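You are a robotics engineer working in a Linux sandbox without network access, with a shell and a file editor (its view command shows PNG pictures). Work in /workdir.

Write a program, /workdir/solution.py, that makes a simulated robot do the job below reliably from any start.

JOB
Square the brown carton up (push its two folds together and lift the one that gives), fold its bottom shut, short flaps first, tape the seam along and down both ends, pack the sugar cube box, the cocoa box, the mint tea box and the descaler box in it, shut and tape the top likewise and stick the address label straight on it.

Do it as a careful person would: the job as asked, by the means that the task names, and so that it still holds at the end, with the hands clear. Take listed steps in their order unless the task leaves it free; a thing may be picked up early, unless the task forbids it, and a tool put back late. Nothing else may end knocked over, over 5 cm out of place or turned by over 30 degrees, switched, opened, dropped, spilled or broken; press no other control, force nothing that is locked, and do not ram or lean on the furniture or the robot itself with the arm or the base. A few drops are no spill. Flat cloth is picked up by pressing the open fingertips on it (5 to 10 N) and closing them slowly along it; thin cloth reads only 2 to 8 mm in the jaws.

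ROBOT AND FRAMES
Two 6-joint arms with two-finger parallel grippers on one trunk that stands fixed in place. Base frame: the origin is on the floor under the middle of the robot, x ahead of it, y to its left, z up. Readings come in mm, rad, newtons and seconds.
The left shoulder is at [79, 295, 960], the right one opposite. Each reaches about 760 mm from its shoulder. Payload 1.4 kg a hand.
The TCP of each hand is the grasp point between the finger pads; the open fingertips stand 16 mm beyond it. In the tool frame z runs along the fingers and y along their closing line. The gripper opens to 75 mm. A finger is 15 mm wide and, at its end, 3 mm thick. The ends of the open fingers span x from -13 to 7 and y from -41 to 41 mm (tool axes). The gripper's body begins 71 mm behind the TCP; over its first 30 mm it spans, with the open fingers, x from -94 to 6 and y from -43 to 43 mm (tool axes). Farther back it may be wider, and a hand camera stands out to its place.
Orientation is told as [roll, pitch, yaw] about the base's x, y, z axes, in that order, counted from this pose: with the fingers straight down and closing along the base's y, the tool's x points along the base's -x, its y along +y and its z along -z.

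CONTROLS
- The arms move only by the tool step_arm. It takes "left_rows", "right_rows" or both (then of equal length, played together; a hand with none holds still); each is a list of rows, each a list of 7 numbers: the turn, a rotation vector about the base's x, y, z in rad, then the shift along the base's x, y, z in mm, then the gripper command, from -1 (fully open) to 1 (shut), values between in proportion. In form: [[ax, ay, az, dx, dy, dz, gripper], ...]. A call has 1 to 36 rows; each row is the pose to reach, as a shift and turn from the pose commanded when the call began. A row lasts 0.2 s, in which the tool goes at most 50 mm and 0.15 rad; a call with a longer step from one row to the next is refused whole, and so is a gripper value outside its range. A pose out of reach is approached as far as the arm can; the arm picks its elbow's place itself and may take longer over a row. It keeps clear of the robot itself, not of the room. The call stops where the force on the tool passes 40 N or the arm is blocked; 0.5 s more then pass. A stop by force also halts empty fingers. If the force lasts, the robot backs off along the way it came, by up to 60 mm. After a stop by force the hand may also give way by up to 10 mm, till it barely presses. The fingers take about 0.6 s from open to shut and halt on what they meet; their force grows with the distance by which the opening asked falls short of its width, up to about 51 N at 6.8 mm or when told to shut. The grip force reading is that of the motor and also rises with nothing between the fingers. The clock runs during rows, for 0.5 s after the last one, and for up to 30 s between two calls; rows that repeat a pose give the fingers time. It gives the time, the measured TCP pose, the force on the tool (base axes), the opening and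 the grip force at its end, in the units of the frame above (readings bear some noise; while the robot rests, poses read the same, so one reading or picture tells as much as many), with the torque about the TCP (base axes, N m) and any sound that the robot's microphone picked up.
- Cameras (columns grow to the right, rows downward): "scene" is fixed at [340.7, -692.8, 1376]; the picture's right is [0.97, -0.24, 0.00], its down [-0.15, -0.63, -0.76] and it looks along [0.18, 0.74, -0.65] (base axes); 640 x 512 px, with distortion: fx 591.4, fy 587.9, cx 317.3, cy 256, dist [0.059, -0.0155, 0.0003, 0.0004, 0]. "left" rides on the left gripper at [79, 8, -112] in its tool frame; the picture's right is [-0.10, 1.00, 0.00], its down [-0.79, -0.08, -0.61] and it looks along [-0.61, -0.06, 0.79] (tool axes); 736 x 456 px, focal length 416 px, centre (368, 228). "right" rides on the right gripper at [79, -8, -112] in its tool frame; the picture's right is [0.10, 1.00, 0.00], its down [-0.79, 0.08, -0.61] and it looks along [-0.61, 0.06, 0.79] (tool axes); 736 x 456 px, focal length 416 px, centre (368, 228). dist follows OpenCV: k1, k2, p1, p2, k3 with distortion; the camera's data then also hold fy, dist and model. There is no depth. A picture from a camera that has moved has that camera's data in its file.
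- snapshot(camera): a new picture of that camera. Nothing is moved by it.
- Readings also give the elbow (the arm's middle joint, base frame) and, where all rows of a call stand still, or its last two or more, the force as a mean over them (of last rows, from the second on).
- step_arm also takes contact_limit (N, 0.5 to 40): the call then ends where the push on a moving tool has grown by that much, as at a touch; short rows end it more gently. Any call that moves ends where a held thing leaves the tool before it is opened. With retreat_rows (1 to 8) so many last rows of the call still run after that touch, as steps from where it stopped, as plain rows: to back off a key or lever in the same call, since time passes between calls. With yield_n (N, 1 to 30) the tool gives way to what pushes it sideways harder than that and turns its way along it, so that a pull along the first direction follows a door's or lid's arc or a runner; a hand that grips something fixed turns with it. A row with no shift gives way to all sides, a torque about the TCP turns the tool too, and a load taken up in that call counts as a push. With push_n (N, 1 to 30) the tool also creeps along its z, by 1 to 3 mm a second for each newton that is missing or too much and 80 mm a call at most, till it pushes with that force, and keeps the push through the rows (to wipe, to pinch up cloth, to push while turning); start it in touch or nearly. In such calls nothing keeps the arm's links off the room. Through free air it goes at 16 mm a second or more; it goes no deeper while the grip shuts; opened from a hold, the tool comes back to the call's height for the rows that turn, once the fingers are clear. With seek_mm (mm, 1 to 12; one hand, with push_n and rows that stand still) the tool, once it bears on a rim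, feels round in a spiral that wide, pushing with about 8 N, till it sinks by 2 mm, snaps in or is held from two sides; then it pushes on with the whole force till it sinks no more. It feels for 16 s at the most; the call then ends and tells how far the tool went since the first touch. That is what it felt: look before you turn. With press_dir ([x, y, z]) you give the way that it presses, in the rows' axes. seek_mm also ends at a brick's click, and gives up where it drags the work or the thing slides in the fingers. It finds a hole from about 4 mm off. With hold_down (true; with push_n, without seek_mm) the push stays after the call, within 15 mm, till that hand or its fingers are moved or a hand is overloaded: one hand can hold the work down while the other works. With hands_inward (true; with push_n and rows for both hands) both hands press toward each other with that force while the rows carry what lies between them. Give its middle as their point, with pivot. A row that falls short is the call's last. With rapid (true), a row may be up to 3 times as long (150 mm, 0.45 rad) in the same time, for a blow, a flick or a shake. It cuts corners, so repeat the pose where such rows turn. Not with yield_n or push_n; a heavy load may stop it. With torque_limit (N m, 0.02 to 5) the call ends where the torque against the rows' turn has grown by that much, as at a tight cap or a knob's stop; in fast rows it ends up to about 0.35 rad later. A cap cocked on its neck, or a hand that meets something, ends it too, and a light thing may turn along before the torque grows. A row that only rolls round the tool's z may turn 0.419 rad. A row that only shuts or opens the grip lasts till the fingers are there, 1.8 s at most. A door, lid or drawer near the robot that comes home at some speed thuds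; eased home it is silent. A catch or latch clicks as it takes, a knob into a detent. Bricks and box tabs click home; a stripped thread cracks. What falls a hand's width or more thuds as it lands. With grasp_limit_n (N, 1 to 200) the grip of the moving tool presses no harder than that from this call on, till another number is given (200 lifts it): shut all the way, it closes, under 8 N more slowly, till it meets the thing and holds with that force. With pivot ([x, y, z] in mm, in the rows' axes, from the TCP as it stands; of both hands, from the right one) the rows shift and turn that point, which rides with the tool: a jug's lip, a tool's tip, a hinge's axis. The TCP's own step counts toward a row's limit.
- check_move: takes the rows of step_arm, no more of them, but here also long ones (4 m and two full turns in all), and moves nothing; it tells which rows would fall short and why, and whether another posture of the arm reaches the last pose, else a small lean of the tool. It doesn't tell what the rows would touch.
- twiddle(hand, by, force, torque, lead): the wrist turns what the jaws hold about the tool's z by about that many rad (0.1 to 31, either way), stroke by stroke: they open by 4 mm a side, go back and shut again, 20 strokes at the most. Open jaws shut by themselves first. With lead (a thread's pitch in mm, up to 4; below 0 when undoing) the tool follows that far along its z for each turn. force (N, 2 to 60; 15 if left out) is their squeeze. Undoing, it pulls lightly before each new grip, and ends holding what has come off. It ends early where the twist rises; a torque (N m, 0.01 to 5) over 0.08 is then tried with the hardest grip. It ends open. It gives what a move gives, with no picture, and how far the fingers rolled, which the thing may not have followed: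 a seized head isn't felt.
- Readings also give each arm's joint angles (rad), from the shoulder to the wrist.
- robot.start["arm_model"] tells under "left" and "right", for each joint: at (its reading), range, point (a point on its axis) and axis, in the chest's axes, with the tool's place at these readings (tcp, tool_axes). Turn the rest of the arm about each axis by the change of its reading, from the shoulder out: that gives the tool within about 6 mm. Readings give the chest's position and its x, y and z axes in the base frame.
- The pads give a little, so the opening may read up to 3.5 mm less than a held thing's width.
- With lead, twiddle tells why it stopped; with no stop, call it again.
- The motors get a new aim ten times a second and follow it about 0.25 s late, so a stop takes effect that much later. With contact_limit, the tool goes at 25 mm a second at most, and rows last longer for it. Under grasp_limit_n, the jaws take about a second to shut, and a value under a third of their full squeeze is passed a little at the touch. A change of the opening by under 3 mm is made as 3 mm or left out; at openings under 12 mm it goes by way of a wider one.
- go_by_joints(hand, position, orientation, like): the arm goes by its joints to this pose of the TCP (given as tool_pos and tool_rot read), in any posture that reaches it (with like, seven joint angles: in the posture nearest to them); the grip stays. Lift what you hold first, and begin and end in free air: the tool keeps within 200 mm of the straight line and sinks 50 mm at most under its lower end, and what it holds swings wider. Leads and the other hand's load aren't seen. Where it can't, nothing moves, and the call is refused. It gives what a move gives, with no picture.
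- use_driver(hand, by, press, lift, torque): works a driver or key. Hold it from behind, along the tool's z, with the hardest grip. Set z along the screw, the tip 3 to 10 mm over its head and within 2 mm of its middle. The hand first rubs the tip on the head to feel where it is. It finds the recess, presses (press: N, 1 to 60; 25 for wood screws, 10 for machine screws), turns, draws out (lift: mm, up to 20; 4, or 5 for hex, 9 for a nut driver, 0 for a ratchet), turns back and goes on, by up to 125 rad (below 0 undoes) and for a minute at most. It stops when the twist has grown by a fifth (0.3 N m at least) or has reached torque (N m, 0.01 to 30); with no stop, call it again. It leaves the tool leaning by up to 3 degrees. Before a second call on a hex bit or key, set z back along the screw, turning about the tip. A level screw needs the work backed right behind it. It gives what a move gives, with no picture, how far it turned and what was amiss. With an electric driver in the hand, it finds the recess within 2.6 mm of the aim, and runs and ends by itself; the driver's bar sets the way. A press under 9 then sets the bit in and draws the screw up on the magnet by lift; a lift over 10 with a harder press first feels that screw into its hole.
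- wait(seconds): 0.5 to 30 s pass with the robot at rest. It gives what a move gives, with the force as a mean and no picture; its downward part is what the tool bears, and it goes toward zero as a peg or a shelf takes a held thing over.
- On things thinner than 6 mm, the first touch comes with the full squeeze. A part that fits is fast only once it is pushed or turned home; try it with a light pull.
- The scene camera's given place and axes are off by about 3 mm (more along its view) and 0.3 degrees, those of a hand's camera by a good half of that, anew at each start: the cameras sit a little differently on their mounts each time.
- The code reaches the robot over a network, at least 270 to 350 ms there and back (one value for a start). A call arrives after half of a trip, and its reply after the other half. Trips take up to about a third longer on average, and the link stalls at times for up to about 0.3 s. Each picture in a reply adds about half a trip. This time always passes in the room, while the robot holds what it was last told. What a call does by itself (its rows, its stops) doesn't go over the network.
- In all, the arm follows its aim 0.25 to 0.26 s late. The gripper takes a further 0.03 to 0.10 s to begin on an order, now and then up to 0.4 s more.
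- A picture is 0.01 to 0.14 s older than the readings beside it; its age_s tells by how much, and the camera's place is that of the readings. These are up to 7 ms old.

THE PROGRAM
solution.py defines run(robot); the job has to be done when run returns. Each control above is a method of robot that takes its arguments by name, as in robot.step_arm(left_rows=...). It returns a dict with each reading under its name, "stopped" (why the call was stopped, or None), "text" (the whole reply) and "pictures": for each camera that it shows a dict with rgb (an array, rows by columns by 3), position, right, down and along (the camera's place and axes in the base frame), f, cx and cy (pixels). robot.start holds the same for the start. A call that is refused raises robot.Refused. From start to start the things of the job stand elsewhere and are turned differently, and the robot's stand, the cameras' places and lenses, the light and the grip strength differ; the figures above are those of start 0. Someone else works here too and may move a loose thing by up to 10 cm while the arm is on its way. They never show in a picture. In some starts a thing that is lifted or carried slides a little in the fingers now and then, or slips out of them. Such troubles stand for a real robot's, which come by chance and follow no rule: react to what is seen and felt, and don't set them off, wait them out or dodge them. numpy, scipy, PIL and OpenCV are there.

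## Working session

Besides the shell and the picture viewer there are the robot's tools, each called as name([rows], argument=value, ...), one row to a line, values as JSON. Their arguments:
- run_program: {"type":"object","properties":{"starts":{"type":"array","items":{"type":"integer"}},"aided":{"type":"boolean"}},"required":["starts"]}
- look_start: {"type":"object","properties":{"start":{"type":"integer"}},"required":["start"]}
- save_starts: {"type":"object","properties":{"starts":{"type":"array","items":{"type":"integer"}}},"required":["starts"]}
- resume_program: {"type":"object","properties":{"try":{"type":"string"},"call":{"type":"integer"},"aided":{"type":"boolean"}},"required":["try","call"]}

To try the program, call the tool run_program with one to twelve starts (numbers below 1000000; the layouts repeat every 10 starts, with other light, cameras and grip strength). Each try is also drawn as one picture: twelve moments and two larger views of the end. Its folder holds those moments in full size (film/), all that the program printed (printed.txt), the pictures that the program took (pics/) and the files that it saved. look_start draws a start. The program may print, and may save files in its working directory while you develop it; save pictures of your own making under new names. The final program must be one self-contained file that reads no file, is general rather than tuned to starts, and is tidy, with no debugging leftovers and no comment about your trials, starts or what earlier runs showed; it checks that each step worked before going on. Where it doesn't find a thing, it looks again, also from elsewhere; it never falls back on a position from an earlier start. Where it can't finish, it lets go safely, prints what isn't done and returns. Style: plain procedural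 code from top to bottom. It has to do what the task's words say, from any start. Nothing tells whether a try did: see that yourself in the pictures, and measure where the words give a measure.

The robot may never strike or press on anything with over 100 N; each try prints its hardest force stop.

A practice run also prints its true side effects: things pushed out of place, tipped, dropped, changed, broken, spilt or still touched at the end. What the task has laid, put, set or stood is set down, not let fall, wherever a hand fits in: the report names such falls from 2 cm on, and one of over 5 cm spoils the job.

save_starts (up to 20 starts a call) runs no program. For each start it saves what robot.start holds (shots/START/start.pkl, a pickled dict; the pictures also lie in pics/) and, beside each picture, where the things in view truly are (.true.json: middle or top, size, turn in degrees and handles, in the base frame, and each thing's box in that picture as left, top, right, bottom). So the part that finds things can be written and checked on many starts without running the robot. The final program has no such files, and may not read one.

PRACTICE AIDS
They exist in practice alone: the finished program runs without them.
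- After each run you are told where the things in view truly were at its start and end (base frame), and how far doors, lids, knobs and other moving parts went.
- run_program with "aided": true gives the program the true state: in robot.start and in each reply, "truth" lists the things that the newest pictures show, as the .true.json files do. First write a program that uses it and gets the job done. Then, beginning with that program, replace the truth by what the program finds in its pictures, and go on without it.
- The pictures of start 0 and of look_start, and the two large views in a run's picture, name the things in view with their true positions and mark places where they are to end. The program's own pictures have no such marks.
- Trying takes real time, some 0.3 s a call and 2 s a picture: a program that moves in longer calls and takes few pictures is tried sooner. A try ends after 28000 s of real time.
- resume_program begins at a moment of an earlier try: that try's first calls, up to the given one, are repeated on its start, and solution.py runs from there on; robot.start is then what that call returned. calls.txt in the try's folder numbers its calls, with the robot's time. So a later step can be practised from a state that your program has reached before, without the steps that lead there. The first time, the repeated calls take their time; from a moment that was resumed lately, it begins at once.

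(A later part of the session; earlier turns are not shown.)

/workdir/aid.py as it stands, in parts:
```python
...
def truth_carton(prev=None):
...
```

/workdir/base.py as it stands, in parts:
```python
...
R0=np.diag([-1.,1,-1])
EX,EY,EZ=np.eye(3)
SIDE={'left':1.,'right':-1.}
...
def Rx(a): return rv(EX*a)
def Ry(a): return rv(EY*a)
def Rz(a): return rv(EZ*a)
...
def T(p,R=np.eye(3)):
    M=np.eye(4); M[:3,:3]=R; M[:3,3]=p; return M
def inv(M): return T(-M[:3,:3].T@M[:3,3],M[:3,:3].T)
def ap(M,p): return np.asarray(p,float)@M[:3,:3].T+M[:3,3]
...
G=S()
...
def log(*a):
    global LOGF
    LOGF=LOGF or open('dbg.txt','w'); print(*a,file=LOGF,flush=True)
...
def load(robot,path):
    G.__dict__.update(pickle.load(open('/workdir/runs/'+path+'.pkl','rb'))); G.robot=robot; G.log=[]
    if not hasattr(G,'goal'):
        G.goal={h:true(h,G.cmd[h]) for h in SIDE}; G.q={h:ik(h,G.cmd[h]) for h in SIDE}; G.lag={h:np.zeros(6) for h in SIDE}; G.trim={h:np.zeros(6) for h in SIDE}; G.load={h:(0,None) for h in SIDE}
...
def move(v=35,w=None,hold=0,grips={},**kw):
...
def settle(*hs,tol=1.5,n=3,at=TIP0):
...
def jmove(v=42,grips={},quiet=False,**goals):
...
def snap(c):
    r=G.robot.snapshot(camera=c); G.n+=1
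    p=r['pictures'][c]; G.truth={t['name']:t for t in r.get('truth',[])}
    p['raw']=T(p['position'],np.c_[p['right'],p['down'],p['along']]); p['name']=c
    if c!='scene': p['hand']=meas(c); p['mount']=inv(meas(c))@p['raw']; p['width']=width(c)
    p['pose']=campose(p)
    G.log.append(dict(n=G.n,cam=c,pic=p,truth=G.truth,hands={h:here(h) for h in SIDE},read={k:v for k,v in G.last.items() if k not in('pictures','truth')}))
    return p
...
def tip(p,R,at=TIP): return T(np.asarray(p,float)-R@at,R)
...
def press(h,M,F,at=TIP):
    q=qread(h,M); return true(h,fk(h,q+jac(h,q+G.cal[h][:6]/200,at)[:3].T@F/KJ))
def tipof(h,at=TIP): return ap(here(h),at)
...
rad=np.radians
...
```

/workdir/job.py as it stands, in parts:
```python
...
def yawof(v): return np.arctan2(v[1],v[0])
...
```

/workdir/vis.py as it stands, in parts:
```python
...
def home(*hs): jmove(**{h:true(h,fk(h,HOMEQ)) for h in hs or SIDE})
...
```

```bash
cd /workdir && ls && cat base.py
```

```text
aid.py
an.py
base.py
cal1.py
cal2.py
cal3.py
exp.py
job.py
last.sh
mk.sh
mont.py
pics
pics.sh
runs
shots
solution.py
start0
t.py
tmp
vis.py
import numpy as np, cv2, pickle, time
from scipy.spatial.transform import Rotation as Rot
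from scipy.optimize import least_squares
np.set_printoptions(precision=1,suppress=True,linewidth=200)
R0=np.diag([-1.,1,-1])
EX,EY,EZ=np.eye(3)
SIDE={'left':1.,'right':-1.}
LIM=np.array([[-2.583,3.019],[-1.536,2.059],[0.035,3.054],[-1.536,1.536],[0.035,3.107],[-2.059,2.059]])
def rv(v): return Rot.from_rotvec(v).as_matrix()
def lg(R): return Rot.from_matrix(R).as_rotvec()
def Rx(a): return rv(EX*a)
def Ry(a): return rv(EY*a)
def Rz(a): return rv(EZ*a)
def Rof(rpy): return Rot.from_euler('xyz',rpy).as_matrix()@R0
def rpy(R): return Rot.from_matrix(R@R0).as_euler('xyz')
def unit(v): v=np.asarray(v,float); return v/np.linalg.norm(v)
def T(p,R=np.eye(3)):
    M=np.eye(4); M[:3,:3]=R; M[:3,3]=p; return M
def inv(M): return T(-M[:3,:3].T@M[:3,3],M[:3,:3].T)
def ap(M,p): return np.asarray(p,float)@M[:3,:3].T+M[:3,3]
def fk(h,q,full=False):
    s=-SIDE[h]
    R=Rz(s*q[0]); p=np.array([60,300*SIDE[h],960.])+R@[20,0,0]; pts=[p]
    R=R@Ry(q[1]); p=p+R@[0,0,264]; pts.append(p)
    R=R@Ry(q[2]); p=p+R@[-60,0,245]; pts.append(p)
    R=R@Ry(q[3]); p=p+R@[0,0,74]; pts.append(p)
    R=R@Rx(s*(q[4]-np.pi/2))@Rz(s*q[5])
    M=T(p+R@[44,0,166.3],R)
    return (M,pts) if full else M
def ik(h,M):
    s=-SIDE[h]; R=M[:3,:3]; W=M[:3,3]-R@[44,0,166.3]-[60,300*SIDE[h],960.]
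    az=np.arctan2(W[1],W[0]); Rl=Rz(-az)@R; z=Rl[:,2]
    th=np.arctan2(z[0],z[2]); 
    if th<-0.5: th+=2*np.pi
    b=-np.arcsin(np.clip(z[1],-1,1))
    R6=(Ry(th)@Rx(b)).T@Rl; q6=np.arctan2(R6[1,0],R6[0,0])
    r=np.hypot(W[0],W[1])-20-74*np.sin(th); zz=W[2]-74*np.cos(th)
    L2=np.hypot(245,60); d=np.hypot(r,zz); c=(d*d-264**2-L2**2)/(2*264*L2)
    if abs(c)>1: return None
    e=np.arccos(c); q2=np.arctan2(r,zz)-np.arctan2(L2*np.sin(e),264+L2*np.cos(e)); q3=e+np.arctan2(60,245)
    return np.array([s*az,q2,q3,th-q2-q3,np.pi/2+s*b,s*q6])
def margin(h,M):
    q=ik(h,M)
    if q is None: return -1.
    return float(min((q-LIM[:,0]).min(),(LIM[:,1]-q).min(),q[2]-0.45))
CAM={}
for h_,s_ in SIDE.items():
    a_=unit([-0.61,-0.06*s_,0.79]); r_=np.array([-0.1*s_,1,0]); r_=unit(r_-a_*(a_@r_))
    CAM[h_]=T([79,8*s_,-112],np.c_[r_,np.cross(a_,r_),a_])
class S: pass
G=S()
G.cal={h:np.zeros(18) for h in SIDE}; G.scene=np.zeros(6)
def dT(x): return T(x[:3],rv(np.asarray(x[3:6])/200))
def basefix(h,c): 
    o=T([60,300*SIDE[h],960.]); return o@dT(c[6:12])@inv(o)
def ikq(h,M):
    q=ik(h,M)
    if q is None: raise ValueError(f'unreachable {h} {M[:3,3]}')
    return q
def true(h,M,c=None):
    c=G.cal[h] if c is None else c
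    return basefix(h,c)@fk(h,ikq(h,M)+c[:6]/200)
def qread(h,M):
    q=ik(h,inv(basefix(h,G.cal[h]))@M)
    return None if q is None else q-G.cal[h][:6]/200
def read(h,M):
    q=qread(h,M)
    if q is None: raise ValueError(f'unreachable {h} {M[:3,3]}')
    return fk(h,q)
def room(h,M):
    q=qread(h,M)
    if q is None: return -1.
    return float(min((q-LIM[:,0]).min(),(LIM[:,1]-q).min(),q[2]-0.45))
def joints(r,h): return np.delete(np.array(r[h+'_joint angles']),2)
def meas(h,r=None):
    r=r or G.last
    return T(r[h+'_tool_pos'],Rof(r[h+'_tool_rot']))
def here(h): return true(h,meas(h))
def aim(h): return G.goal[h]
TIP0=np.array([-3,0,16.])
def force(h): return np.array(G.last.get(h+'_mean force',G.last[h+'_wrist_force']))
def width(h): return G.last[h+'_gripper_width']
LOGF=None
def log(*a):
    global LOGF
    LOGF=LOGF or open('dbg.txt','w'); print(*a,file=LOGF,flush=True)
def init(robot):
    G.robot=robot; G.last=robot.start; G.n=0; G.log=[]; G.truth={}
    if 'left_tool_pos' in G.last:
        G.cmd={}; G.goal={}; G.q={}; G.lag={}; G.trim={}; G.grip={h:-1. for h in SIDE}; G.load={h:(0,None) for h in SIDE}
        for h in SIDE: resync(h)
def save(name):
    pickle.dump({k:v for k,v in G.__dict__.items() if k not in('robot','log')},open(f'st_{name}.pkl','wb')); print('SAVED',name,'call',G.n)
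def load(robot,path):
    G.__dict__.update(pickle.load(open('/workdir/runs/'+path+'.pkl','rb'))); G.robot=robot; G.log=[]
    if not hasattr(G,'goal'):
        G.goal={h:true(h,G.cmd[h]) for h in SIDE}; G.q={h:ik(h,G.cmd[h]) for h in SIDE}; G.lag={h:np.zeros(6) for h in SIDE}; G.trim={h:np.zeros(6) for h in SIDE}; G.load={h:(0,None) for h in SIDE}
def interp(A,B,t):
    return T(A[:3,3]+(B[:3,3]-A[:3,3])*t,rv(lg(B[:3,:3]@A[:3,:3].T)*t)@A[:3,:3])
def nsteps(A,B,v,w=None):
    w=w or min(0.13,v*0.005)
    return max(1,int(np.ceil(max(np.linalg.norm(B[:3,3]-A[:3,3])/v,np.linalg.norm(lg(B[:3,:3]@A[:3,:3].T))/w))))
FRIC=np.array([4,11,9,10,9,7])/1000
def command(h,M):
    q=qread(h,M)
    if q is None: raise ValueError(f'unreachable {h} {M[:3,3]}')
    G.lag[h]=np.clip(G.lag[h]+4*(q-G.q[h]),-FRIC,FRIC); G.q[h]=q
    w,at=G.load[h]
    return fk(h,q+G.lag[h]+G.trim[h]+(jac(h,q,at)[2]*w/KJ if w else 0))
def resync(h):
    G.cmd[h]=meas(h); G.goal[h]=here(h); G.q[h]=qread(h,here(h)); G.lag[h]=np.zeros(6); G.trim[h]=np.zeros(6)
def play(paths,grips={},quiet=False,**kw):
    rows={h:[] for h in paths}; cur=dict(G.cmd); n=len(next(iter(paths.values())))
    gs={h:np.broadcast_to(grips.get(h,G.grip[h]),n) for h in paths}
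    for i in range(n):
        new={h:command(h,P[i]) for h,P in paths.items()}; k=max(nsteps(cur[h],new[h],48,0.145) for h in paths)
        for h in paths: rows[h]+=[(interp(cur[h],new[h],(j+1)/k),gs[h][i]) for j in range(k)]
        cur.update(new)
    for h,P in paths.items(): G.goal[h]=P[-1]
    for i in range(0,len(next(iter(rows.values()))),36):
        args={}
        for h,P in rows.items():
            C=G.cmd[h]
            args[h+'_rows']=[[round(float(x),5) for x in list(lg(M[:3,:3]@C[:3,:3].T))+list(M[:3,3]-C[:3,3])+[g]] for M,g in P[i:i+36]]
        r=G.robot.step_arm(**args,**kw); G.n+=1; G.last=r
        extra=[l for l in r['text'].split('\n') if not l.startswith(('left_','right_','chest','clock','left joints','right joints'))]
        short=any('short' in l or 'reach' in l for l in extra)
        if not quiet or extra:
            log(f'#{G.n} t={r["clock"]}',*[f'{h[0].upper()} {here(h)[:3,3]} e={here(h)[:3,3]-G.goal[h][:3,3]} r={np.degrees(lg(here(h)[:3,:3]@G.goal[h][:3,:3].T))} F={force(h)} w={width(h)}/{r[h+"_grasp_force"]};' for h in paths],extra or '')
        for h,P in rows.items():
            G.cmd[h],G.grip[h]=P[i:i+36][-1]
            if r['stopped'] or 'push_n' in kw or 'yield_n' in kw: resync(h)
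        if r['stopped']: break
    return r
def move(v=35,w=None,hold=0,grips={},**kw):
    goals={h:kw.pop(h) for h in SIDE if h in kw}
    goals={h:(g if isinstance(g,list) else [g]) for h,g in goals.items()}
    paths={h:[] for h in goals}; cur={h:aim(h) for h in goals}
    for k in range(len(next(iter(goals.values())))):
        n=max(nsteps(cur[h],goals[h][k],v,w) for h in goals)
        for h in goals:
            paths[h]+=[interp(cur[h],goals[h][k],(i+1)/n) for i in range(n)]; cur[h]=goals[h][k]
    for h in goals:
        paths[h]+=[cur[h]]*hold
        m=min(room(h,M) for M in paths[h])
        if m<0.01: log('MARGIN',h,m,qread(h,min(paths[h],key=lambda M:room(h,M))))
    return play(paths,grips,**kw)
def settle(*hs,tol=1.5,n=3,at=TIP0):
    for k in range(n):
        off=[h for h in hs if np.linalg.norm(ap(here(h),at)-ap(aim(h),at))>tol or np.linalg.norm(lg(here(h)[:3,:3]@aim(h)[:3,:3].T))>tol*0.012]
        if not off: break
        for h in off:
            e=G.q[h]-qread(h,here(h)); lag=np.where(abs(e)>0.003,np.sign(e)*FRIC,G.lag[h])
            G.trim[h]=np.clip(G.trim[h]+np.where(lag*G.lag[h]>0,e,e*0.5),-0.06,0.06); G.lag[h]=np.where(lag*G.lag[h]>0,G.lag[h],(lag+G.lag[h]*0)*0.6)
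        play({h:[aim(h)]*2 for h in off},quiet=True)
    log('   settled',k,*[(h,ap(here(h),at)-ap(aim(h),at)) for h in hs])
def jmove(v=42,grips={},quiet=False,**goals):
    qs={h:(G.q[h],qread(h,M)) for h,M in goals.items()}
    for h,M in goals.items(): assert room(h,M)>0,(h,qs[h][1])
    n=2
    while True:
        P={h:[true(h,fk(h,a+(b-a)*i/n)) for i in range(n+1)] for h,(a,b) in qs.items()}
        if max(nsteps(a,b,v,0.13) for p in P.values() for a,b in zip(p,p[1:]))==1: break
        n+=1+n//6
    return play({h:p[1:] for h,p in P.items()},grips,quiet)
def grip(h,g,n=3,**kw): return play({h:[aim(h)]*n},{h:g},**kw)
def gap(w): return 1-2*w/75
def wait(s): G.last=G.robot.wait(seconds=s); G.n+=1
def shift(M,d): return T(M[:3,3]+np.asarray(d,float),M[:3,:3])
def snap(c):
    r=G.robot.snapshot(camera=c); G.n+=1
    p=r['pictures'][c]; G.truth={t['name']:t for t in r.get('truth',[])}
    p['raw']=T(p['position'],np.c_[p['right'],p['down'],p['along']]); p['name']=c
    if c!='scene': p['hand']=meas(c); p['mount']=inv(meas(c))@p['raw']; p['width']=width(c)
    p['pose']=campose(p)
    G.log.append(dict(n=G.n,cam=c,pic=p,truth=G.truth,hands={h:here(h) for h in SIDE},read={k:v for k,v in G.last.items() if k not in('pictures','truth')}))
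    return p
def campose(p,c=None):
    h=p['name']
    if h=='scene': return p['raw']@dT(G.scene if c is None else c)
    c=G.cal[h] if c is None else c
    return true(h,p['hand'],c)@p['mount']@dT(c[12:])
def dump(): pickle.dump(G.log,open('log.pkl','wb'))
def view(h,target,az,el,dist,row=110,col=368,roll=0.):
    d=np.array([np.cos(az)*np.cos(el),np.sin(az)*np.cos(el),-np.sin(el)])
    r=np.array([-np.sin(az),np.cos(az),0]); Rc=np.c_[r,np.cross(d,r),d]@Rz(roll)
    ray=unit([(col-368)/416,(row-228)/416,1]); ax=np.cross(ray,EZ); 
    Rc=Rc@rv(unit(ax)*np.arccos(ray[2])) if np.linalg.norm(ax)>1e-6 else Rc
    return T(np.asarray(target,float)-d*dist,Rc)@inv(CAM[h])
def say(*names):
    o=[]
    for n,t in G.truth.items():
        if any(k in n for k in names):
            n=n.replace('brown carton ','').replace(' flap','').replace('bottom','b').replace('top','t')
            o.append(f"{n}={t['now']:.0f}" if 'now' in t else f"{n}={t.get('centre',t.get('top'))},y{t.get('yaw')},t{t.get('tilt')}")
    log('   TRUE',' | '.join(sorted(o)))
KJ=np.array([80,80,80,10,10,10.])
TIP=np.array([-3,0,16.])
def tip(p,R,at=TIP): return T(np.asarray(p,float)-R@at,R)
def jac(h,q,at):
    M=fk(h,q); J=[]
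    for d in np.eye(6)*1e-5:
        N=fk(h,q+d); J.append(np.r_[(ap(N,at)-ap(M,at))/1000,lg(N[:3,:3]@M[:3,:3].T)]/1e-5)
    return np.array(J).T
def press(h,M,F,at=TIP):
    q=qread(h,M); return true(h,fk(h,q+jac(h,q+G.cal[h][:6]/200,at)[:3].T@F/KJ))
def tipof(h,at=TIP): return ap(here(h),at)
def gunR(phi,lam):
    d=np.array([np.cos(phi),np.sin(phi),0]); x=-EZ*np.cos(lam)-d*np.sin(lam); y=-d*np.cos(lam)+EZ*np.sin(lam)
    return np.c_[x,y,np.cross(x,y)]
rad=np.radians
def tell(*skip):
    for n,t in G.truth.items():
        if not any(k in n for k in ('box','shirt','crate','carton','label')+skip): log('   T',{k:v for k,v in t.items() if k not in('box',)})
```

```bash
cd /workdir && cat vis.py aid.py job.py exp.py mk.sh last.sh pics.sh an.py
```

```text
TH=3.2
CORN=np.array([(a,b,c) for a in(0,1) for b in(0,1) for c in(0,1)],float)
EDG=np.array([(i,j) for i in range(8) for j in range(i+1,8) if bin(i^j).count('1')==1])
def slab(o,a,b,c): return o+CORN@np.array([a,b,c])
def panels(skew,flaps=np.zeros(8)):
    """carton frame: origin mid of front wall's outer face, x along it (left fold at -x), y bottom->top, z inward.
    flaps: bottom front,right,back,left then top"""
    d=np.array([np.cos(skew),0,np.sin(skew)])*150
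    c=[np.array([-105,0,TH]),np.array([105,0,TH])]; c+=[c[1]+d,c[0]+d]
    out=[]; fl=[[],[]]
    for i in range(4):
        a,b=c[i],c[(i+1)%4]; e=unit(b-a); n=np.array([e[2],0,-e[0]]); hh=47. if i%2 else 50.5
        out.append(slab(a-EY*hh,b-a,EY*2*hh,n*TH))
        for k,s in enumerate((-1,1)):
            f=flaps[4*k+i]; v=EY*s*np.cos(f)-n*np.sin(f); m=n*np.cos(f)+EY*s*np.sin(f)
            fl[k].append(slab(a+e*3+EY*s*hh+n*TH/2-m*TH/2,b-a-6*e,v*76.3,m*TH))
    return np.array(out+fl[0]+fl[1])
def proj(p,X,C=None):
    Q=ap(inv(p['pose'] if C is None else C),X); z=np.maximum(Q[...,2],5); x=Q[...,0]/z; y=Q[...,1]/z
    if 'dist' in p:
        k1,k2,p1,p2,k3=p['dist']; r=np.minimum(x*x+y*y,1.5); g=1+r*(k1+r*(k2+r*k3))
        x,y=x*g+2*p1*x*y+p2*(r+2*x*x),y*g+p1*(r+2*y*y)+2*p2*x*y
    return np.stack([x*p['f']+p['cx']-PIXOFF,y*p.get('fy',p['f'])+p['cy']-PIXOFF],-1)
PIXOFF=0.5
def sample(img,u): 
    return cv2.remap(img,u[...,0].astype('f4').reshape(len(u),-1),u[...,1].astype('f4').reshape(len(u),-1),cv2.INTER_LINEAR,borderMode=cv2.BORDER_REPLICATE).reshape(u.shape[:-1]+img.shape[2:])
def brown(p):
    a=cv2.GaussianBlur(p['rgb'].astype('f4'),(0,0),0.7); return a[...,0]-a[...,2]
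def outline(p,B,C=None,step=8.,valid=None):
    H,W=p['rgb'].shape[:2]; U=proj(p,B,C); m=np.zeros((2*H,2*W),'u1')
    for u in U: cv2.fillConvexPoly(m,cv2.convexHull(np.clip((u*2+0.5)*4,-1e5,1e5).astype('i4')),1,shift=2)
    idx=[]
    for k,b in enumerate(B):
        for i,j in EDG:
            n=int(np.linalg.norm(b[i]-b[j])/step)
            idx+=[(k*8+i,k*8+j,(t+0.5)/n) for t in range(n)]
    idx=np.array(idx); I,J,t=idx[:,0].astype(int),idx[:,1].astype(int),idx[:,2:]
    V=B.reshape(-1,3); X=V[I]*(1-t)+V[J]*t; u=proj(p,X,C); d=proj(p,X+(V[J]-V[I])*0.01,C)-u
    n=np.c_[d[:,1],-d[:,0]]/np.maximum(np.linalg.norm(d,axis=1,keepdims=True),1e-9)
    def ins(o): q=np.round((u+n*o)*2+0.5).astype(int); return m[np.clip(q[:,1],0,2*H-1),np.clip(q[:,0],0,2*W-1)]>0
    a=ins(0.7)|ins(3)|ins(6); b=ins(-0.7)|ins(-3)|ins(-6); n[a]*=-1
    keep=(a!=b)&(u[:,0]>4)&(u[:,0]<W-5)&(u[:,1]>4)&(u[:,1]<H-5)
    if valid is not None: keep&=valid[np.clip(u[:,1].astype(int),0,H-1),np.clip(u[:,0].astype(int),0,W-1)]
    return I[keep],J[keep],t[keep],u[keep],n[keep]
def edges(F,u,n,rad,valid=None,thr=4):
    o=np.arange(-rad-1,rad+1.1,0.5); pr=sample(F,u[:,None]+n[:,None]*o[None,:,None])
    g=(pr[:,:-4]-pr[:,4:]); o=o[2:-2]
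    k=np.clip((g*(1-0.3*abs(o)/rad)).argmax(1),1,len(o)-2); i=np.arange(len(u))
    a,b,c=g[i,k-1],g[i,k],g[i,k+1]; off=o[k]+0.25*np.clip((a-c)/np.minimum(a-2*b+c,-1e-6),-2,2)
    e=u+n*off[:,None]; ok=b>thr
    if valid is not None: ok&=valid[np.clip(e[:,1].astype(int),0,F.shape[0]-1),np.clip(e[:,0].astype(int),0,F.shape[1]-1)]
    return e,ok
def draw(p,B,C=None,col=(0,255,0),img=None):
    img=p['rgb'].copy() if img is None else img
    for u in proj(p,B,C):
        for i,j in EDG: cv2.line(img,tuple((u[i]*4).astype(int).clip(-9999,9999).tolist()),tuple((u[j]*4).astype(int).clip(-9999,9999).tolist()),col,1,cv2.LINE_AA,2)
    return img

FINGER=np.array([(7,0,16),(-13,0,16),(7,3.5,16),(-13,3.5,16),(7,0,-71),(7,23,-62),(7,23,-71),(7,6,-8),(-62,0,-48),(-62,0,-71),(-62,23,-62),(-62,23,-71)],float)
def handparts(w):
    out=[]
    for s in(1,-1):
        f=FINGER*[1,s,1]+[0,s*w/2,0]; out.append(f)
        out.append(slab(np.array([-96,s*w/2,-72.]),EX*60,EY*s*24,EZ*22))
        out.append(slab(np.array([-36,s*(w/2+23),-80.]),EX*44,EY*-s*62,EZ*18))
    out.append(slab(np.array([-94,-43,-101.]),EX*100,EY*86,EZ*30))
    out.append(slab(np.array([-76,-32,-240.]),EX*64,EY*64,EZ*140))
    return out
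def paint(m,p,X,C=None):
    if ap(inv(p['pose'] if C is None else C),X)[:,2].min()>15:
        cv2.fillConvexPoly(m,cv2.convexHull(np.clip(proj(p,X,C),-5e3,5e3).astype('i4')),1)
def fingerfree(p,grow=12):
    m=np.zeros(p['rgb'].shape[:2],'u1')
    for X in handparts(p['width'])[:-1]: paint(m,p,X,p['mount'])
    return cv2.dilate(m,np.ones((2*grow+1,2*grow+1),'u1'))==0
def backproj(p,u,z):
    K=np.array([[p['f'],0,p['cx']-PIXOFF],[0,p.get('fy',p['f']),p['cy']-PIXOFF],[0,0,1]])
    x=cv2.undistortPoints(np.asarray(u,float).reshape(-1,1,2),K,np.array(p.get('dist',np.zeros(5)),float))[:,0]
    d=np.c_[x,np.ones(len(x))]@p['pose'][:3,:3].T; o=p['pose'][:3,3]
    return o+d*((z-o[2])/d[:,2])[:,None]
def topview(p,z,x0,x1,y0,y1,s=0.5):
    X,Y=np.meshgrid(np.arange(x0,x1,1/s),np.arange(y0,y1,1/s))
    u=proj(p,np.stack([X,Y,X*0+z],-1)).astype('f4')
    return cv2.remap(p['rgb'],u[...,0],u[...,1],cv2.INTER_LINEAR)
def iscard(rgb):
    a=cv2.GaussianBlur(rgb.astype('f4'),(0,0),1); R,Gr,B=a.transpose(2,0,1); s=R+Gr+B+1
    return ((R-B)/s>0.08)&((R-B)/s<0.29)&((Gr-B)/(R-B+1e-3)>0.33)&((Gr-B)/(R-B+1e-3)<0.75)&(R-B>10)
FLAT=panels(np.radians(2.2))
def fitpose(p,B,C,rads,valid=None):
    F=brown(p); V=B.reshape(-1,3); x=np.zeros(6)
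    for rad in rads:
        I,J,t,u,n=outline(p,B,C@dT(x),valid=valid)
        if len(u)<20: return C,np.eye(6),0.
        e,ok=edges(F,u,n,rad,valid,6); X=V[I]*(1-t)+V[J]*t
        f=lambda x: np.r_[((proj(p,X,C@dT(x))-e)*n).sum(1)[ok],x*0.01*rad]
        s=least_squares(f,x,loss='cauchy',f_scale=rad/4); x=s.x
    return C@dT(x),s.jac.T@s.jac,(abs(f(x)[:-6])<1.2).sum()/len(u)
def find_flat(p):
    m=cv2.morphologyEx(iscard(topview(p,760,150,800,-500,400)).astype('u1'),cv2.MORPH_CLOSE,np.ones((5,5),'u1'))
    m=cv2.morphologyEx(m,cv2.MORPH_OPEN,np.ones((15,15),'u1'))
    c=max(cv2.findContours(m,cv2.RETR_EXTERNAL,cv2.CHAIN_APPROX_NONE)[0],key=cv2.contourArea)
    (cx,cy),(a,b),ang=cv2.minAreaRect(c); yaw=np.radians(ang+(90 if b>a else 0)); yaw=yaw%np.pi-np.pi
    TC=T([150+2*cx,-500+2*cy,750],Rz(yaw))@T([-75,0,0]); x=np.zeros(3); F=brown(p)
    pose=lambda x: TC@T([x[0],x[1],0],Rz(x[2]/200))
    for rad in (12,6,3,2):
        I,J,t,u,n=outline(p,ap(pose(x),FLAT)); e,ok=edges(F,u,n,rad); V=FLAT.reshape(-1,3); X=V[I]*(1-t)+V[J]*t
        f=lambda x: ((proj(p,ap(pose(x),X))-e)*n).sum(1)[ok]
        x=least_squares(f,x,loss='cauchy',f_scale=rad/4).x
    return pose(x),(abs(f(x))<1.2).sum()/len(u)
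HANDPTS=np.array([(0,40,16),(0,-40,16),(-94,60,-60),(-94,-60,-60),(100,0,-112),(-44,0,-240.)])
def okpose(h,q):
    P=ap(fk(h,q),HANDPTS)
    return P[:,2].min()>850 and P[:,0].max()<620 and P[:,0].min()>200 and (P[:,1]*SIDE[h]).min()>-250
PRIOR=np.r_[2.5,6,6,8,6,8, 10,5,4,1.5,3,1.5, 2,2,3,0.8,0.8,0.8]
def calib_views(h,TC,q0,n):
    rng=np.random.default_rng(1)
    P=ap(TC,[(u,w,5) for u,w in [(-105,-120),(-105,0),(-105,120),(75,125),(75,-125),(255,-125),(255,0),(255,125)]])
    cand=[]
    for k in range(20000):
        q=rng.uniform(LIM[:,0]+0.15,LIM[:,1]-0.15); q[0]=rng.uniform(-0.3,1.3); q[2]=rng.uniform(0.6,2.6)
        q[3]=rng.uniform(1.9,3.5)-q[1]-q[2]
        if abs(q[3])>1.4 or not okpose(h,q): continue
        C=fk(h,q)@CAM[h]; X=ap(inv(C),P)
        if X[:,2].min()<80 or X[:,2].mean()>420: continue
        u=X[:,:2]/X[:,2:]*416+[368,228]
        vis=(u[:,0]>15)&(u[:,0]<720)&(u[:,1]>15)&((u[:,1]<160)|((u[:,1]<340)&(u[:,0]>275)&(u[:,0]<445))|((u[:,1]<270)&(abs(u[:,0]-368)>260)))
        if vis.sum()<5: continue
        J=[]
        for d in np.diag(PRIOR):
            E=inv(C)@basefix(h,d)@fk(h,q+d[:6]/200)@CAM[h]@dT(d[12:]); J.append(np.r_[ap(E,X.mean(0))-X.mean(0),lg(E[:3,:3])*100])
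        cand.append((q,np.array(J)@np.array(J).T))
        if len(cand)>=80: break
    H=np.eye(18); pick=[]
    for k in range(n):
        i=max(range(len(cand)),key=lambda i:np.linalg.slogdet(H+cand[i][1])[1]); q,Hi=cand.pop(i); H=H+Hi; pick.append(q)
    out=[]
    while pick:
        q=pick.pop(int(np.argmin([abs(q-q0).max() for q in pick])))
        if all(okpose(h,q0+(q-q0)*t) for t in np.linspace(0.1,1,10)): out.append(q); q0=q
    return out
def adjust(obs,TC):
    """obs: (picture, camera pose in carton frame, information)"""
    Ls=[np.linalg.cholesky(np.linalg.inv(np.linalg.inv(H)+np.diag([.5,.5,.5,1,1,1])*(0.02 if p['name']=='scene' else 0.3))).T for p,C,H in obs]
    def f(x):
        c={'left':x[:18],'right':x[18:36],'scene':x[36:42]}; A=inv(TC@T([x[42],x[43],0],Rz(x[44]/200))); r=[]
        for (p,C,H),L in zip(obs,Ls):
            E=inv(C)@A@campose(p,c[p['name']]); r.append(L@np.r_[E[:3,3],lg(E[:3,:3])*200]*0.6)
        return np.concatenate(r+[x[:18]/PRIOR,x[18:36]/PRIOR,x[36:42]/[3,3,6,1,1,1],x[42:]/30])
    s=least_squares(f,np.r_[G.cal['left'],G.cal['right'],G.scene,0,0,0],loss='soft_l1',f_scale=2,max_nfev=10); x=s.x
    G.cal={'left':x[:18],'right':x[18:36]}; G.scene=x[36:42]
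    for h in SIDE: G.goal[h]=true(h,fk(h,G.q[h]))
    log('adjust rms',np.sqrt(np.mean(s.fun**2)).round(2),x[:18],x[18:36],x[36:])
    return TC@T([x[42],x[43],0],Rz(x[44]/200))
PARKQ=np.array([-0.9,0.0,1.7,1.2,1.57,0]); HOMEQ=np.array([0.3,0.2,1.5,1.2,1.57,0])
def park(*hs): jmove(**{h:true(h,fk(h,PARKQ)) for h in hs or SIDE})
def home(*hs): jmove(**{h:true(h,fk(h,HOMEQ)) for h in hs or SIDE})
def calibrate():
    park(); p=snap('scene'); TC,sc=find_flat(p); log('flat',TC[:3,3],np.degrees(lg(TC[:3,:3])),sc)
    C,H,sc=fitpose(p,FLAT,inv(TC)@p['pose'],(3,2)); obs=[(p,C,H)]
    for h in ('right','left'):
        home(h); scs=[]
        for k,q in enumerate(calib_views(h,TC,HOMEQ,12)):
            jmove(quiet=True,**{h:true(h,fk(h,q))}); p=snap(h)
            C,H,sc=fitpose(p,FLAT,inv(TC)@p['pose'],(50,30,15,8,4,3),fingerfree(p)); scs.append(round(sc,2))
            if sc>0.75:
                obs.append((p,C,H))
                if k<3: TC=adjust(obs,TC)
        log(h,scs); TC=adjust(obs,TC)
        home(h); park(h)
    log('flat',TC[:3,3],np.degrees(lg(TC[:3,:3])))
    G.TC=TC
NAMES=['front','right','back','left']
def truth_carton(prev=None):
    t={k.replace('brown carton','').strip():v for k,v in G.truth.items() if k.startswith('brown carton')}
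    C,skew,fl=prev or G.carton; fl=fl.copy()
    for n in ('left wall','right wall'):
        if n in t: skew=rad(t[n]['now'])
    if 'back wall' in t: skew=np.pi-rad(t['back wall']['now'])
    keys=['','right wall','back wall','left wall']+[f'{n} {e} flap' for e in('bottom','top') for n in NAMES]
    for i,k in enumerate(keys[4:]):
        if k in t: fl[i]=rad(t[k]['now'])
    P=panels(skew,fl).mean(1); idx=[i for i,k in enumerate(keys) if k in t]
    A=P[idx]; B=np.array([t[keys[i]]['centre'] for i in idx])
    R,_=Rot.align_vectors(B-B.mean(0),A-A.mean(0)); C=T(B.mean(0)-R.apply(A.mean(0)),R.as_matrix())
    return (C,skew,fl),len(idx),abs(ap(C,A)-B).max()
def report(tag=''):
    (C,skew,fl),n,e=truth_carton(); mid=ap(C,[75*np.cos(skew),0,TH+75*np.sin(skew)])
    log('   TRUE',tag,'mid',mid,'u',C[:3,0]*100,'w',C[:3,1]*100,'skew %.0f'%np.degrees(skew),'flaps',np.degrees(fl).round(),n,round(e,1))
    return C,skew,fl
def peek(tag='',cam='scene'):
    snap(cam); G.carton=report(tag); tell('leaflet','gun','feeder')
def hand(az,tilt,roll=0.): return Rz(az)@Ry(-tilt)@Rz(roll)@R0
def yawof(v): return np.arctan2(v[1],v[0])
def choose(h,make,options,need=0.12):
    best=None
    for o in options:
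        Ms=make(o); m=min(room(h,M) for M in Ms)
        if m>=need: return Ms
        if best is None or m>best[0]: best=(m,Ms)
    log('LOW MARGIN',h,best[0]); return best[1]
def open_folds(goal):
    C=G.carton[0]; lean={}
    def at(h,C,u,z,F=0): return press(h,tip(ap(C,[u,0,z]),C[:3,:3]@Rz(np.pi/2)@Rx(-0.35 if h=='left' else -0.05)@Ry(-lean[h])@R0),C[:3,0]*F*SIDE[h]) if F else tip(ap(C,[u,0,z]),C[:3,:3]@Rz(np.pi/2)@Rx(-0.35 if h=='left' else -0.05)@Ry(-lean[h])@R0)
    for h,pts in (('left',((C,-118,2),(C,-118,90),(goal,-107,2),(goal,-130,150))),('right',((C,268,3),(C,268,90),(goal,140,150)))):
        for lean[h] in np.arange(0.15,0.9,0.05):
            if min(room(h,at(h,*p)) for p in pts)>0.15: break
    log('lean',lean)
    jmove(left=at('left',C,-118,90),right=at('right',C,268,90),grips={'left':1,'right':1})
    move(left=at('left',C,-118,20),right=at('right',C,268,20),v=15); settle('left','right')
    move(left=at('left',C,-118,2),right=at('right',C,268,3),v=5); settle('left','right')
    def both(F,a,s=0):
        a=rad(a); D=interp(C,goal,s); return at('left',D,-107,2,F),at('right',D,107+150*np.cos(a),max(3,150*np.sin(a)-2-10*np.sin(a)),F)
    l,r=both(0,2); move(left=l,right=r,v=4)
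    for F,a,s in ((22,2,0),(24,10,0),(18,15,0),(12,22,0),(6,35,0),(5,50,0.1),(5,65,0.6),(5,80,1)):
        l,r=both(F,a,s); move(left=l,right=r,v=12,hold=1,quiet=True)
    peek('held')
    way=[both(F,a,1) for F,a in((2,65),(1,50),(0,38),(0,30))]; U=goal[:3,0]
    move(left=[w[0] for w in way],right=[w[1] for w in way],v=12)
    move(left=[shift(aim('left'),-U*12),shift(aim('left'),-U*25+EZ*150)],right=[shift(aim('right'),U*12+EZ*5),shift(aim('right'),U*15+EZ*90)],v=15)
def overbend(amax):
    C,skew,_=G.carton; U=C[:3,0]; W=C[:3,1]; az=yawof(W)
    opts=[(a,r) for a in(-0.3,-0.6,0) for r in (np.pi/2,-np.pi/2)]
    L=choose('left',lambda o:[tip(ap(C,p),hand(az+o[0],0.8,o[1])) for p in((20,-150,60),(20,-135,16),(20,-110,8),(20,-110,3))],opts)
    def arc(t):
        R=Rz(az)@Rx(0.1)@Ry(-t)@R0; out=[]
        for a in np.r_[skew-0.25,np.linspace(skew,amax,10)]:
            lip=np.clip(np.pi/2-a,0,0.3)/0.3; n=np.array([np.sin(a),0,-np.cos(a)]); e=np.array([np.cos(a),0,np.sin(a)])
            p=np.array([105,-15,TH])+(e*150+[6,0,-20])*lip+(e*128+n*6)*(1-lip)
            out.append((tip(ap(C,p),R),C[:3,:3]@-n*np.clip((a-skew)*5,0,4)))
        return out
    t=next(t for t in np.arange(0.1,0.9,0.05) if min(room('right',M) for M,F in arc(t))>0.12); A=arc(t)
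    first=shift(A[1][0],U*20)
    jmove(left=L[0],right=shift(first,EZ*60),grips={'left':1,'right':1}); move(left=L[1],right=first,v=12); settle('left')
    move(left=L[2:],v=6); move(left=press('left',L[3],-EZ*14),v=12,hold=2); log('pin',ap(inv(C),tipof('left')))
    way=[press('right',M,F) for M,F in A[1:]]
    move(right=way[:5],v=10,hold=1); peek('mid')
    move(right=way[5:],v=10,hold=2); peek('held'); log('push',ap(inv(C),tipof('right')),ap(inv(C),tipof('left')))
    back=[M for M,F in A[:3:-1]]
    move(right=back+[shift(back[-1],U*20+EZ*60)],v=12)
    move(left=[L[2],L[1],L[0]],v=12)

def middle():
    """frame at the carton's middle: x away from the robot, y to the left along the long walls, z up; and its half sizes along x and z"""
    C,skew,fl=G.carton; y=-C[:3,0]*np.sign(-C[1,0]); y[2]=0; y=unit(y)
    return T(ap(C,[75*np.cos(skew),0,TH+75*np.sin(skew)]),np.c_[np.cross(y,EZ),y,EZ])
def tumble(place,high,low,grab):
    M=middle(); beta=rad(35); N=T([place[0],place[1],750+high],Ry(np.pi/2))
    def held(h,M,out=0.,F=0.):
        s=SIDE[h]; R=M[:3,:3]@Ry(rad(107)-np.pi)@Rx(-s*(np.pi/2-beta))@Rz(s*np.pi/2)@R0
        P=tip(ap(M,[grab[0],s*(108+out),grab[1]]),R,np.array([7,0,16.]))
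        return press(h,P,-M[:3,1]*s*F) if F else P
    def carried(t):
        A=interp(M,N,t); a=t*np.pi/2
        A[2,3]=750+low*np.cos(a)+high*np.sin(a)+18; return A
    way=[shift(M,EZ*18)]+[carried(t) for t in np.linspace(0.1,1,10)]+[shift(N,-EZ*4)]
    log('room',{h:np.array([room(h,held(h,A,0,10))*100 for A in way]) for h in SIDE})
    jmove(**{h:shift(held(h,M,50),EZ*70) for h in SIDE},grips={h:gap(45) for h in SIDE})
    move(**{h:[held(h,M,40),held(h,M,10)] for h in SIDE},v=15); settle('left','right')
    move(**{h:held(h,M,0) for h in SIDE},v=4); move(**{h:held(h,M,0,10) for h in SIDE},v=8,hold=2); peek('clamped')
    move(**{h:[held(h,A,0,10) for A in way[:6]] for h in SIDE},v=12); peek('half')
    move(**{h:[held(h,A,0,10) for A in way[6:-1]] for h in SIDE},v=12); peek('turned')
    move(**{h:held(h,way[-1],0,10) for h in SIDE},v=4,hold=2); peek('down')
    move(**{h:[held(h,way[-1]),held(h,N,15),shift(held(h,N,60),EZ*30)] for h in SIDE},v=12)
def run(robot):
    load(robot,'006_start2/st_cal'); G.carton=(G.TC,rad(2.2),np.zeros(8)); C=G.TC
    home()
    def at(h,u,z,F=0,down=0,tilt=None):
        tilt={'left':-0.22,'right':0.05}[h] if tilt is None else tilt
        return press(h,tip(ap(C,[u,0,z]),C[:3,:3]@Rz(np.pi/2)@Rx(tilt)@Ry(-0.15)@R0),C[:3,0]*F*SIDE[h]-EZ*down)
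    def st(t): log(t,ap(inv(C),tipof('left')),ap(inv(C),tipof('right')),force('left'),force('right'))
    jmove(left=at('left',-118,90),right=at('right',268,90),grips={'left':1,'right':1},quiet=True)
    move(left=at('left',-118,15),right=at('right',268,15),v=15,quiet=True); settle('left','right')
    move(left=at('left',-118,1,0,4),right=at('right',268,1,0,4),v=5,quiet=True); st('table')
    for F in (8,12,16,22):
        move(left=at('left',-108,1,3,4),right=at('right',259,1,3,3),v=6,quiet=True); st('touch')
        move(left=at('left',-108,1,F,4),right=at('right',259,1,F,2),v=10,quiet=True); st('push %d'%F)
        for z in (8,16,28):
            move(left=at('left',-108,1,F,4),right=at('right',259,z,F),v=5,quiet=True); st(' lift %d'%z); peek()
        if G.carton[1]>rad(8): break
        move(left=at('left',-108,1,F,4),right=at('right',259,1,F,2),v=10,quiet=True)
    r=robot.check_move(left_rows=[[0,0,0,0,0,100,1],[0,0,0,-250,-100,100,1],[0,0,0,-300,-200,100,1],[0,0,0,600,0,100,1]]); log(r)
cat base.py vis.py aid.py job.py exp.py > solution.py
D=$(ls -dt runs/*/ | head -1); echo $D; cut -c1-${1:-260} $D/dbg.txt
D=$(ls -dt runs/*/ | head -1); python3 mont.py tmp/m.png ${1:-3} ${2:-0.8} $D/pics/*.png
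exec(open('/workdir/base.py').read()); exec(open('/workdir/vis.py').read())
from PIL import Image
def L(run): return pickle.load(open(f'/workdir/runs/{run}/log.pkl','rb'))
def grid(ims,cols,out='/workdir/tmp/m.png'):
    h=max(i.shape[0] for i in ims); w=max(i.shape[1] for i in ims); rows=(len(ims)+cols-1)//cols
    W=np.zeros((h*rows,w*cols,3),'u1')
    for j,i in enumerate(ims): W[j//cols*h:j//cols*h+i.shape[0],j%cols*w:j%cols*w+i.shape[1]]=i
    Image.fromarray(W).save(out)
def gam(i,g=0.6): return (255*(i/255.)**g).astype('u1')
```

View /workdir/start0/pics/000_scene.png

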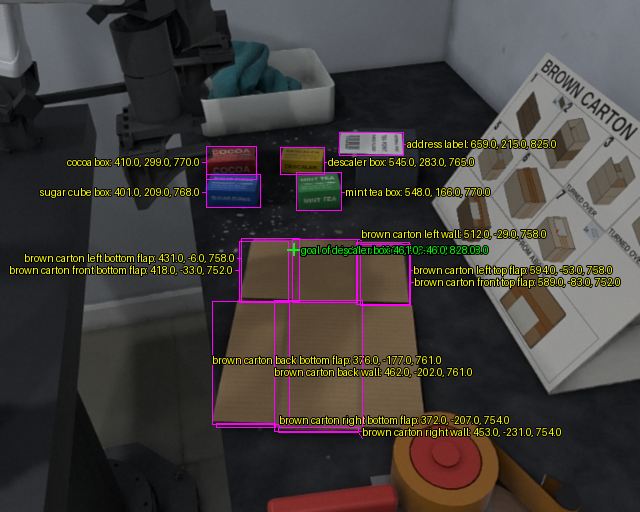

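```bash
cd /workdir && cat > exp.py <<'E'
def run(robot):
    load(robot,'006_start2/st_cal'); G.carton=(G.TC,rad(2.2),np.zeros(8)); C=G.TC
    home()
    def at(h,u,z,tilt,F=0,down=0):
        return press(h,tip(ap(C,[u,0,z]),C[:3,:3]@Rz(np.pi/2)@Rx(tilt)@Ry(-0.15)@R0),C[:3,0]*F*SIDE[h]-EZ*down)
    def pos(): return ap(inv(C),tipof('left'))[::2],ap(inv(C),tipof('right'))[::2]
    jmove(left=at('left',-118,90,-.35),right=at('right',268,90,0),grips={'left':1,'right':1},quiet=True)
    for tl,zl,tr,zr,F in [(-.35,z,0,1,24) for z in(0,1.5,3,4.5)]+[(-.35,1.5,.35,z,24) for z in(4,6,8)]+[(-.12,1,.12,1,24),(-.35,0,0,1,32),(-.6,0,0,1,24),(-.6,1.5,0,1,24)]:
        move(left=at('left',-120,15,tl),right=at('right',270,15,tr),v=15,quiet=True)
        move(left=at('left',-116,zl,tl),right=at('right',266,zr,tr),v=5,quiet=True); settle('left','right',tol=1)
        move(left=at('left',-108,zl,tl,3),right=at('right',259,zr,tr,3),v=4,quiet=True); a=pos()
        move(left=at('left',-108,zl,tl,F),right=at('right',259,zr,tr,F),v=12,hold=1,quiet=True); b=pos()
        move(left=at('left',-108,zl,tl,F),right=at('right',254,zr+28,tr,F),v=6,hold=1,quiet=True); c=pos()
        snap('scene'); log('TRY',tl,zl,tr,zr,F,*a,'|',*b,'|',*c,'skew',np.degrees(truth_carton()[0][1]).round(1))
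        move(left=at('left',-108,zl,tl,0),right=at('right',259,zr+3,tr,0),v=10,quiet=True)
        move(left=at('left',-120,8,tl),right=at('right',270,8,tr),v=10,quiet=True)
        snap('scene'); (D,s,f),n,e=truth_carton(); log('  rest',np.degrees(s).round(1),ap(inv(C),D[:3,3])); 
        C=T([D[0,3],D[1,3],750],Rz(yawof(D[:3,0])))
E
sh mk.sh
```

```text
(no output)
```

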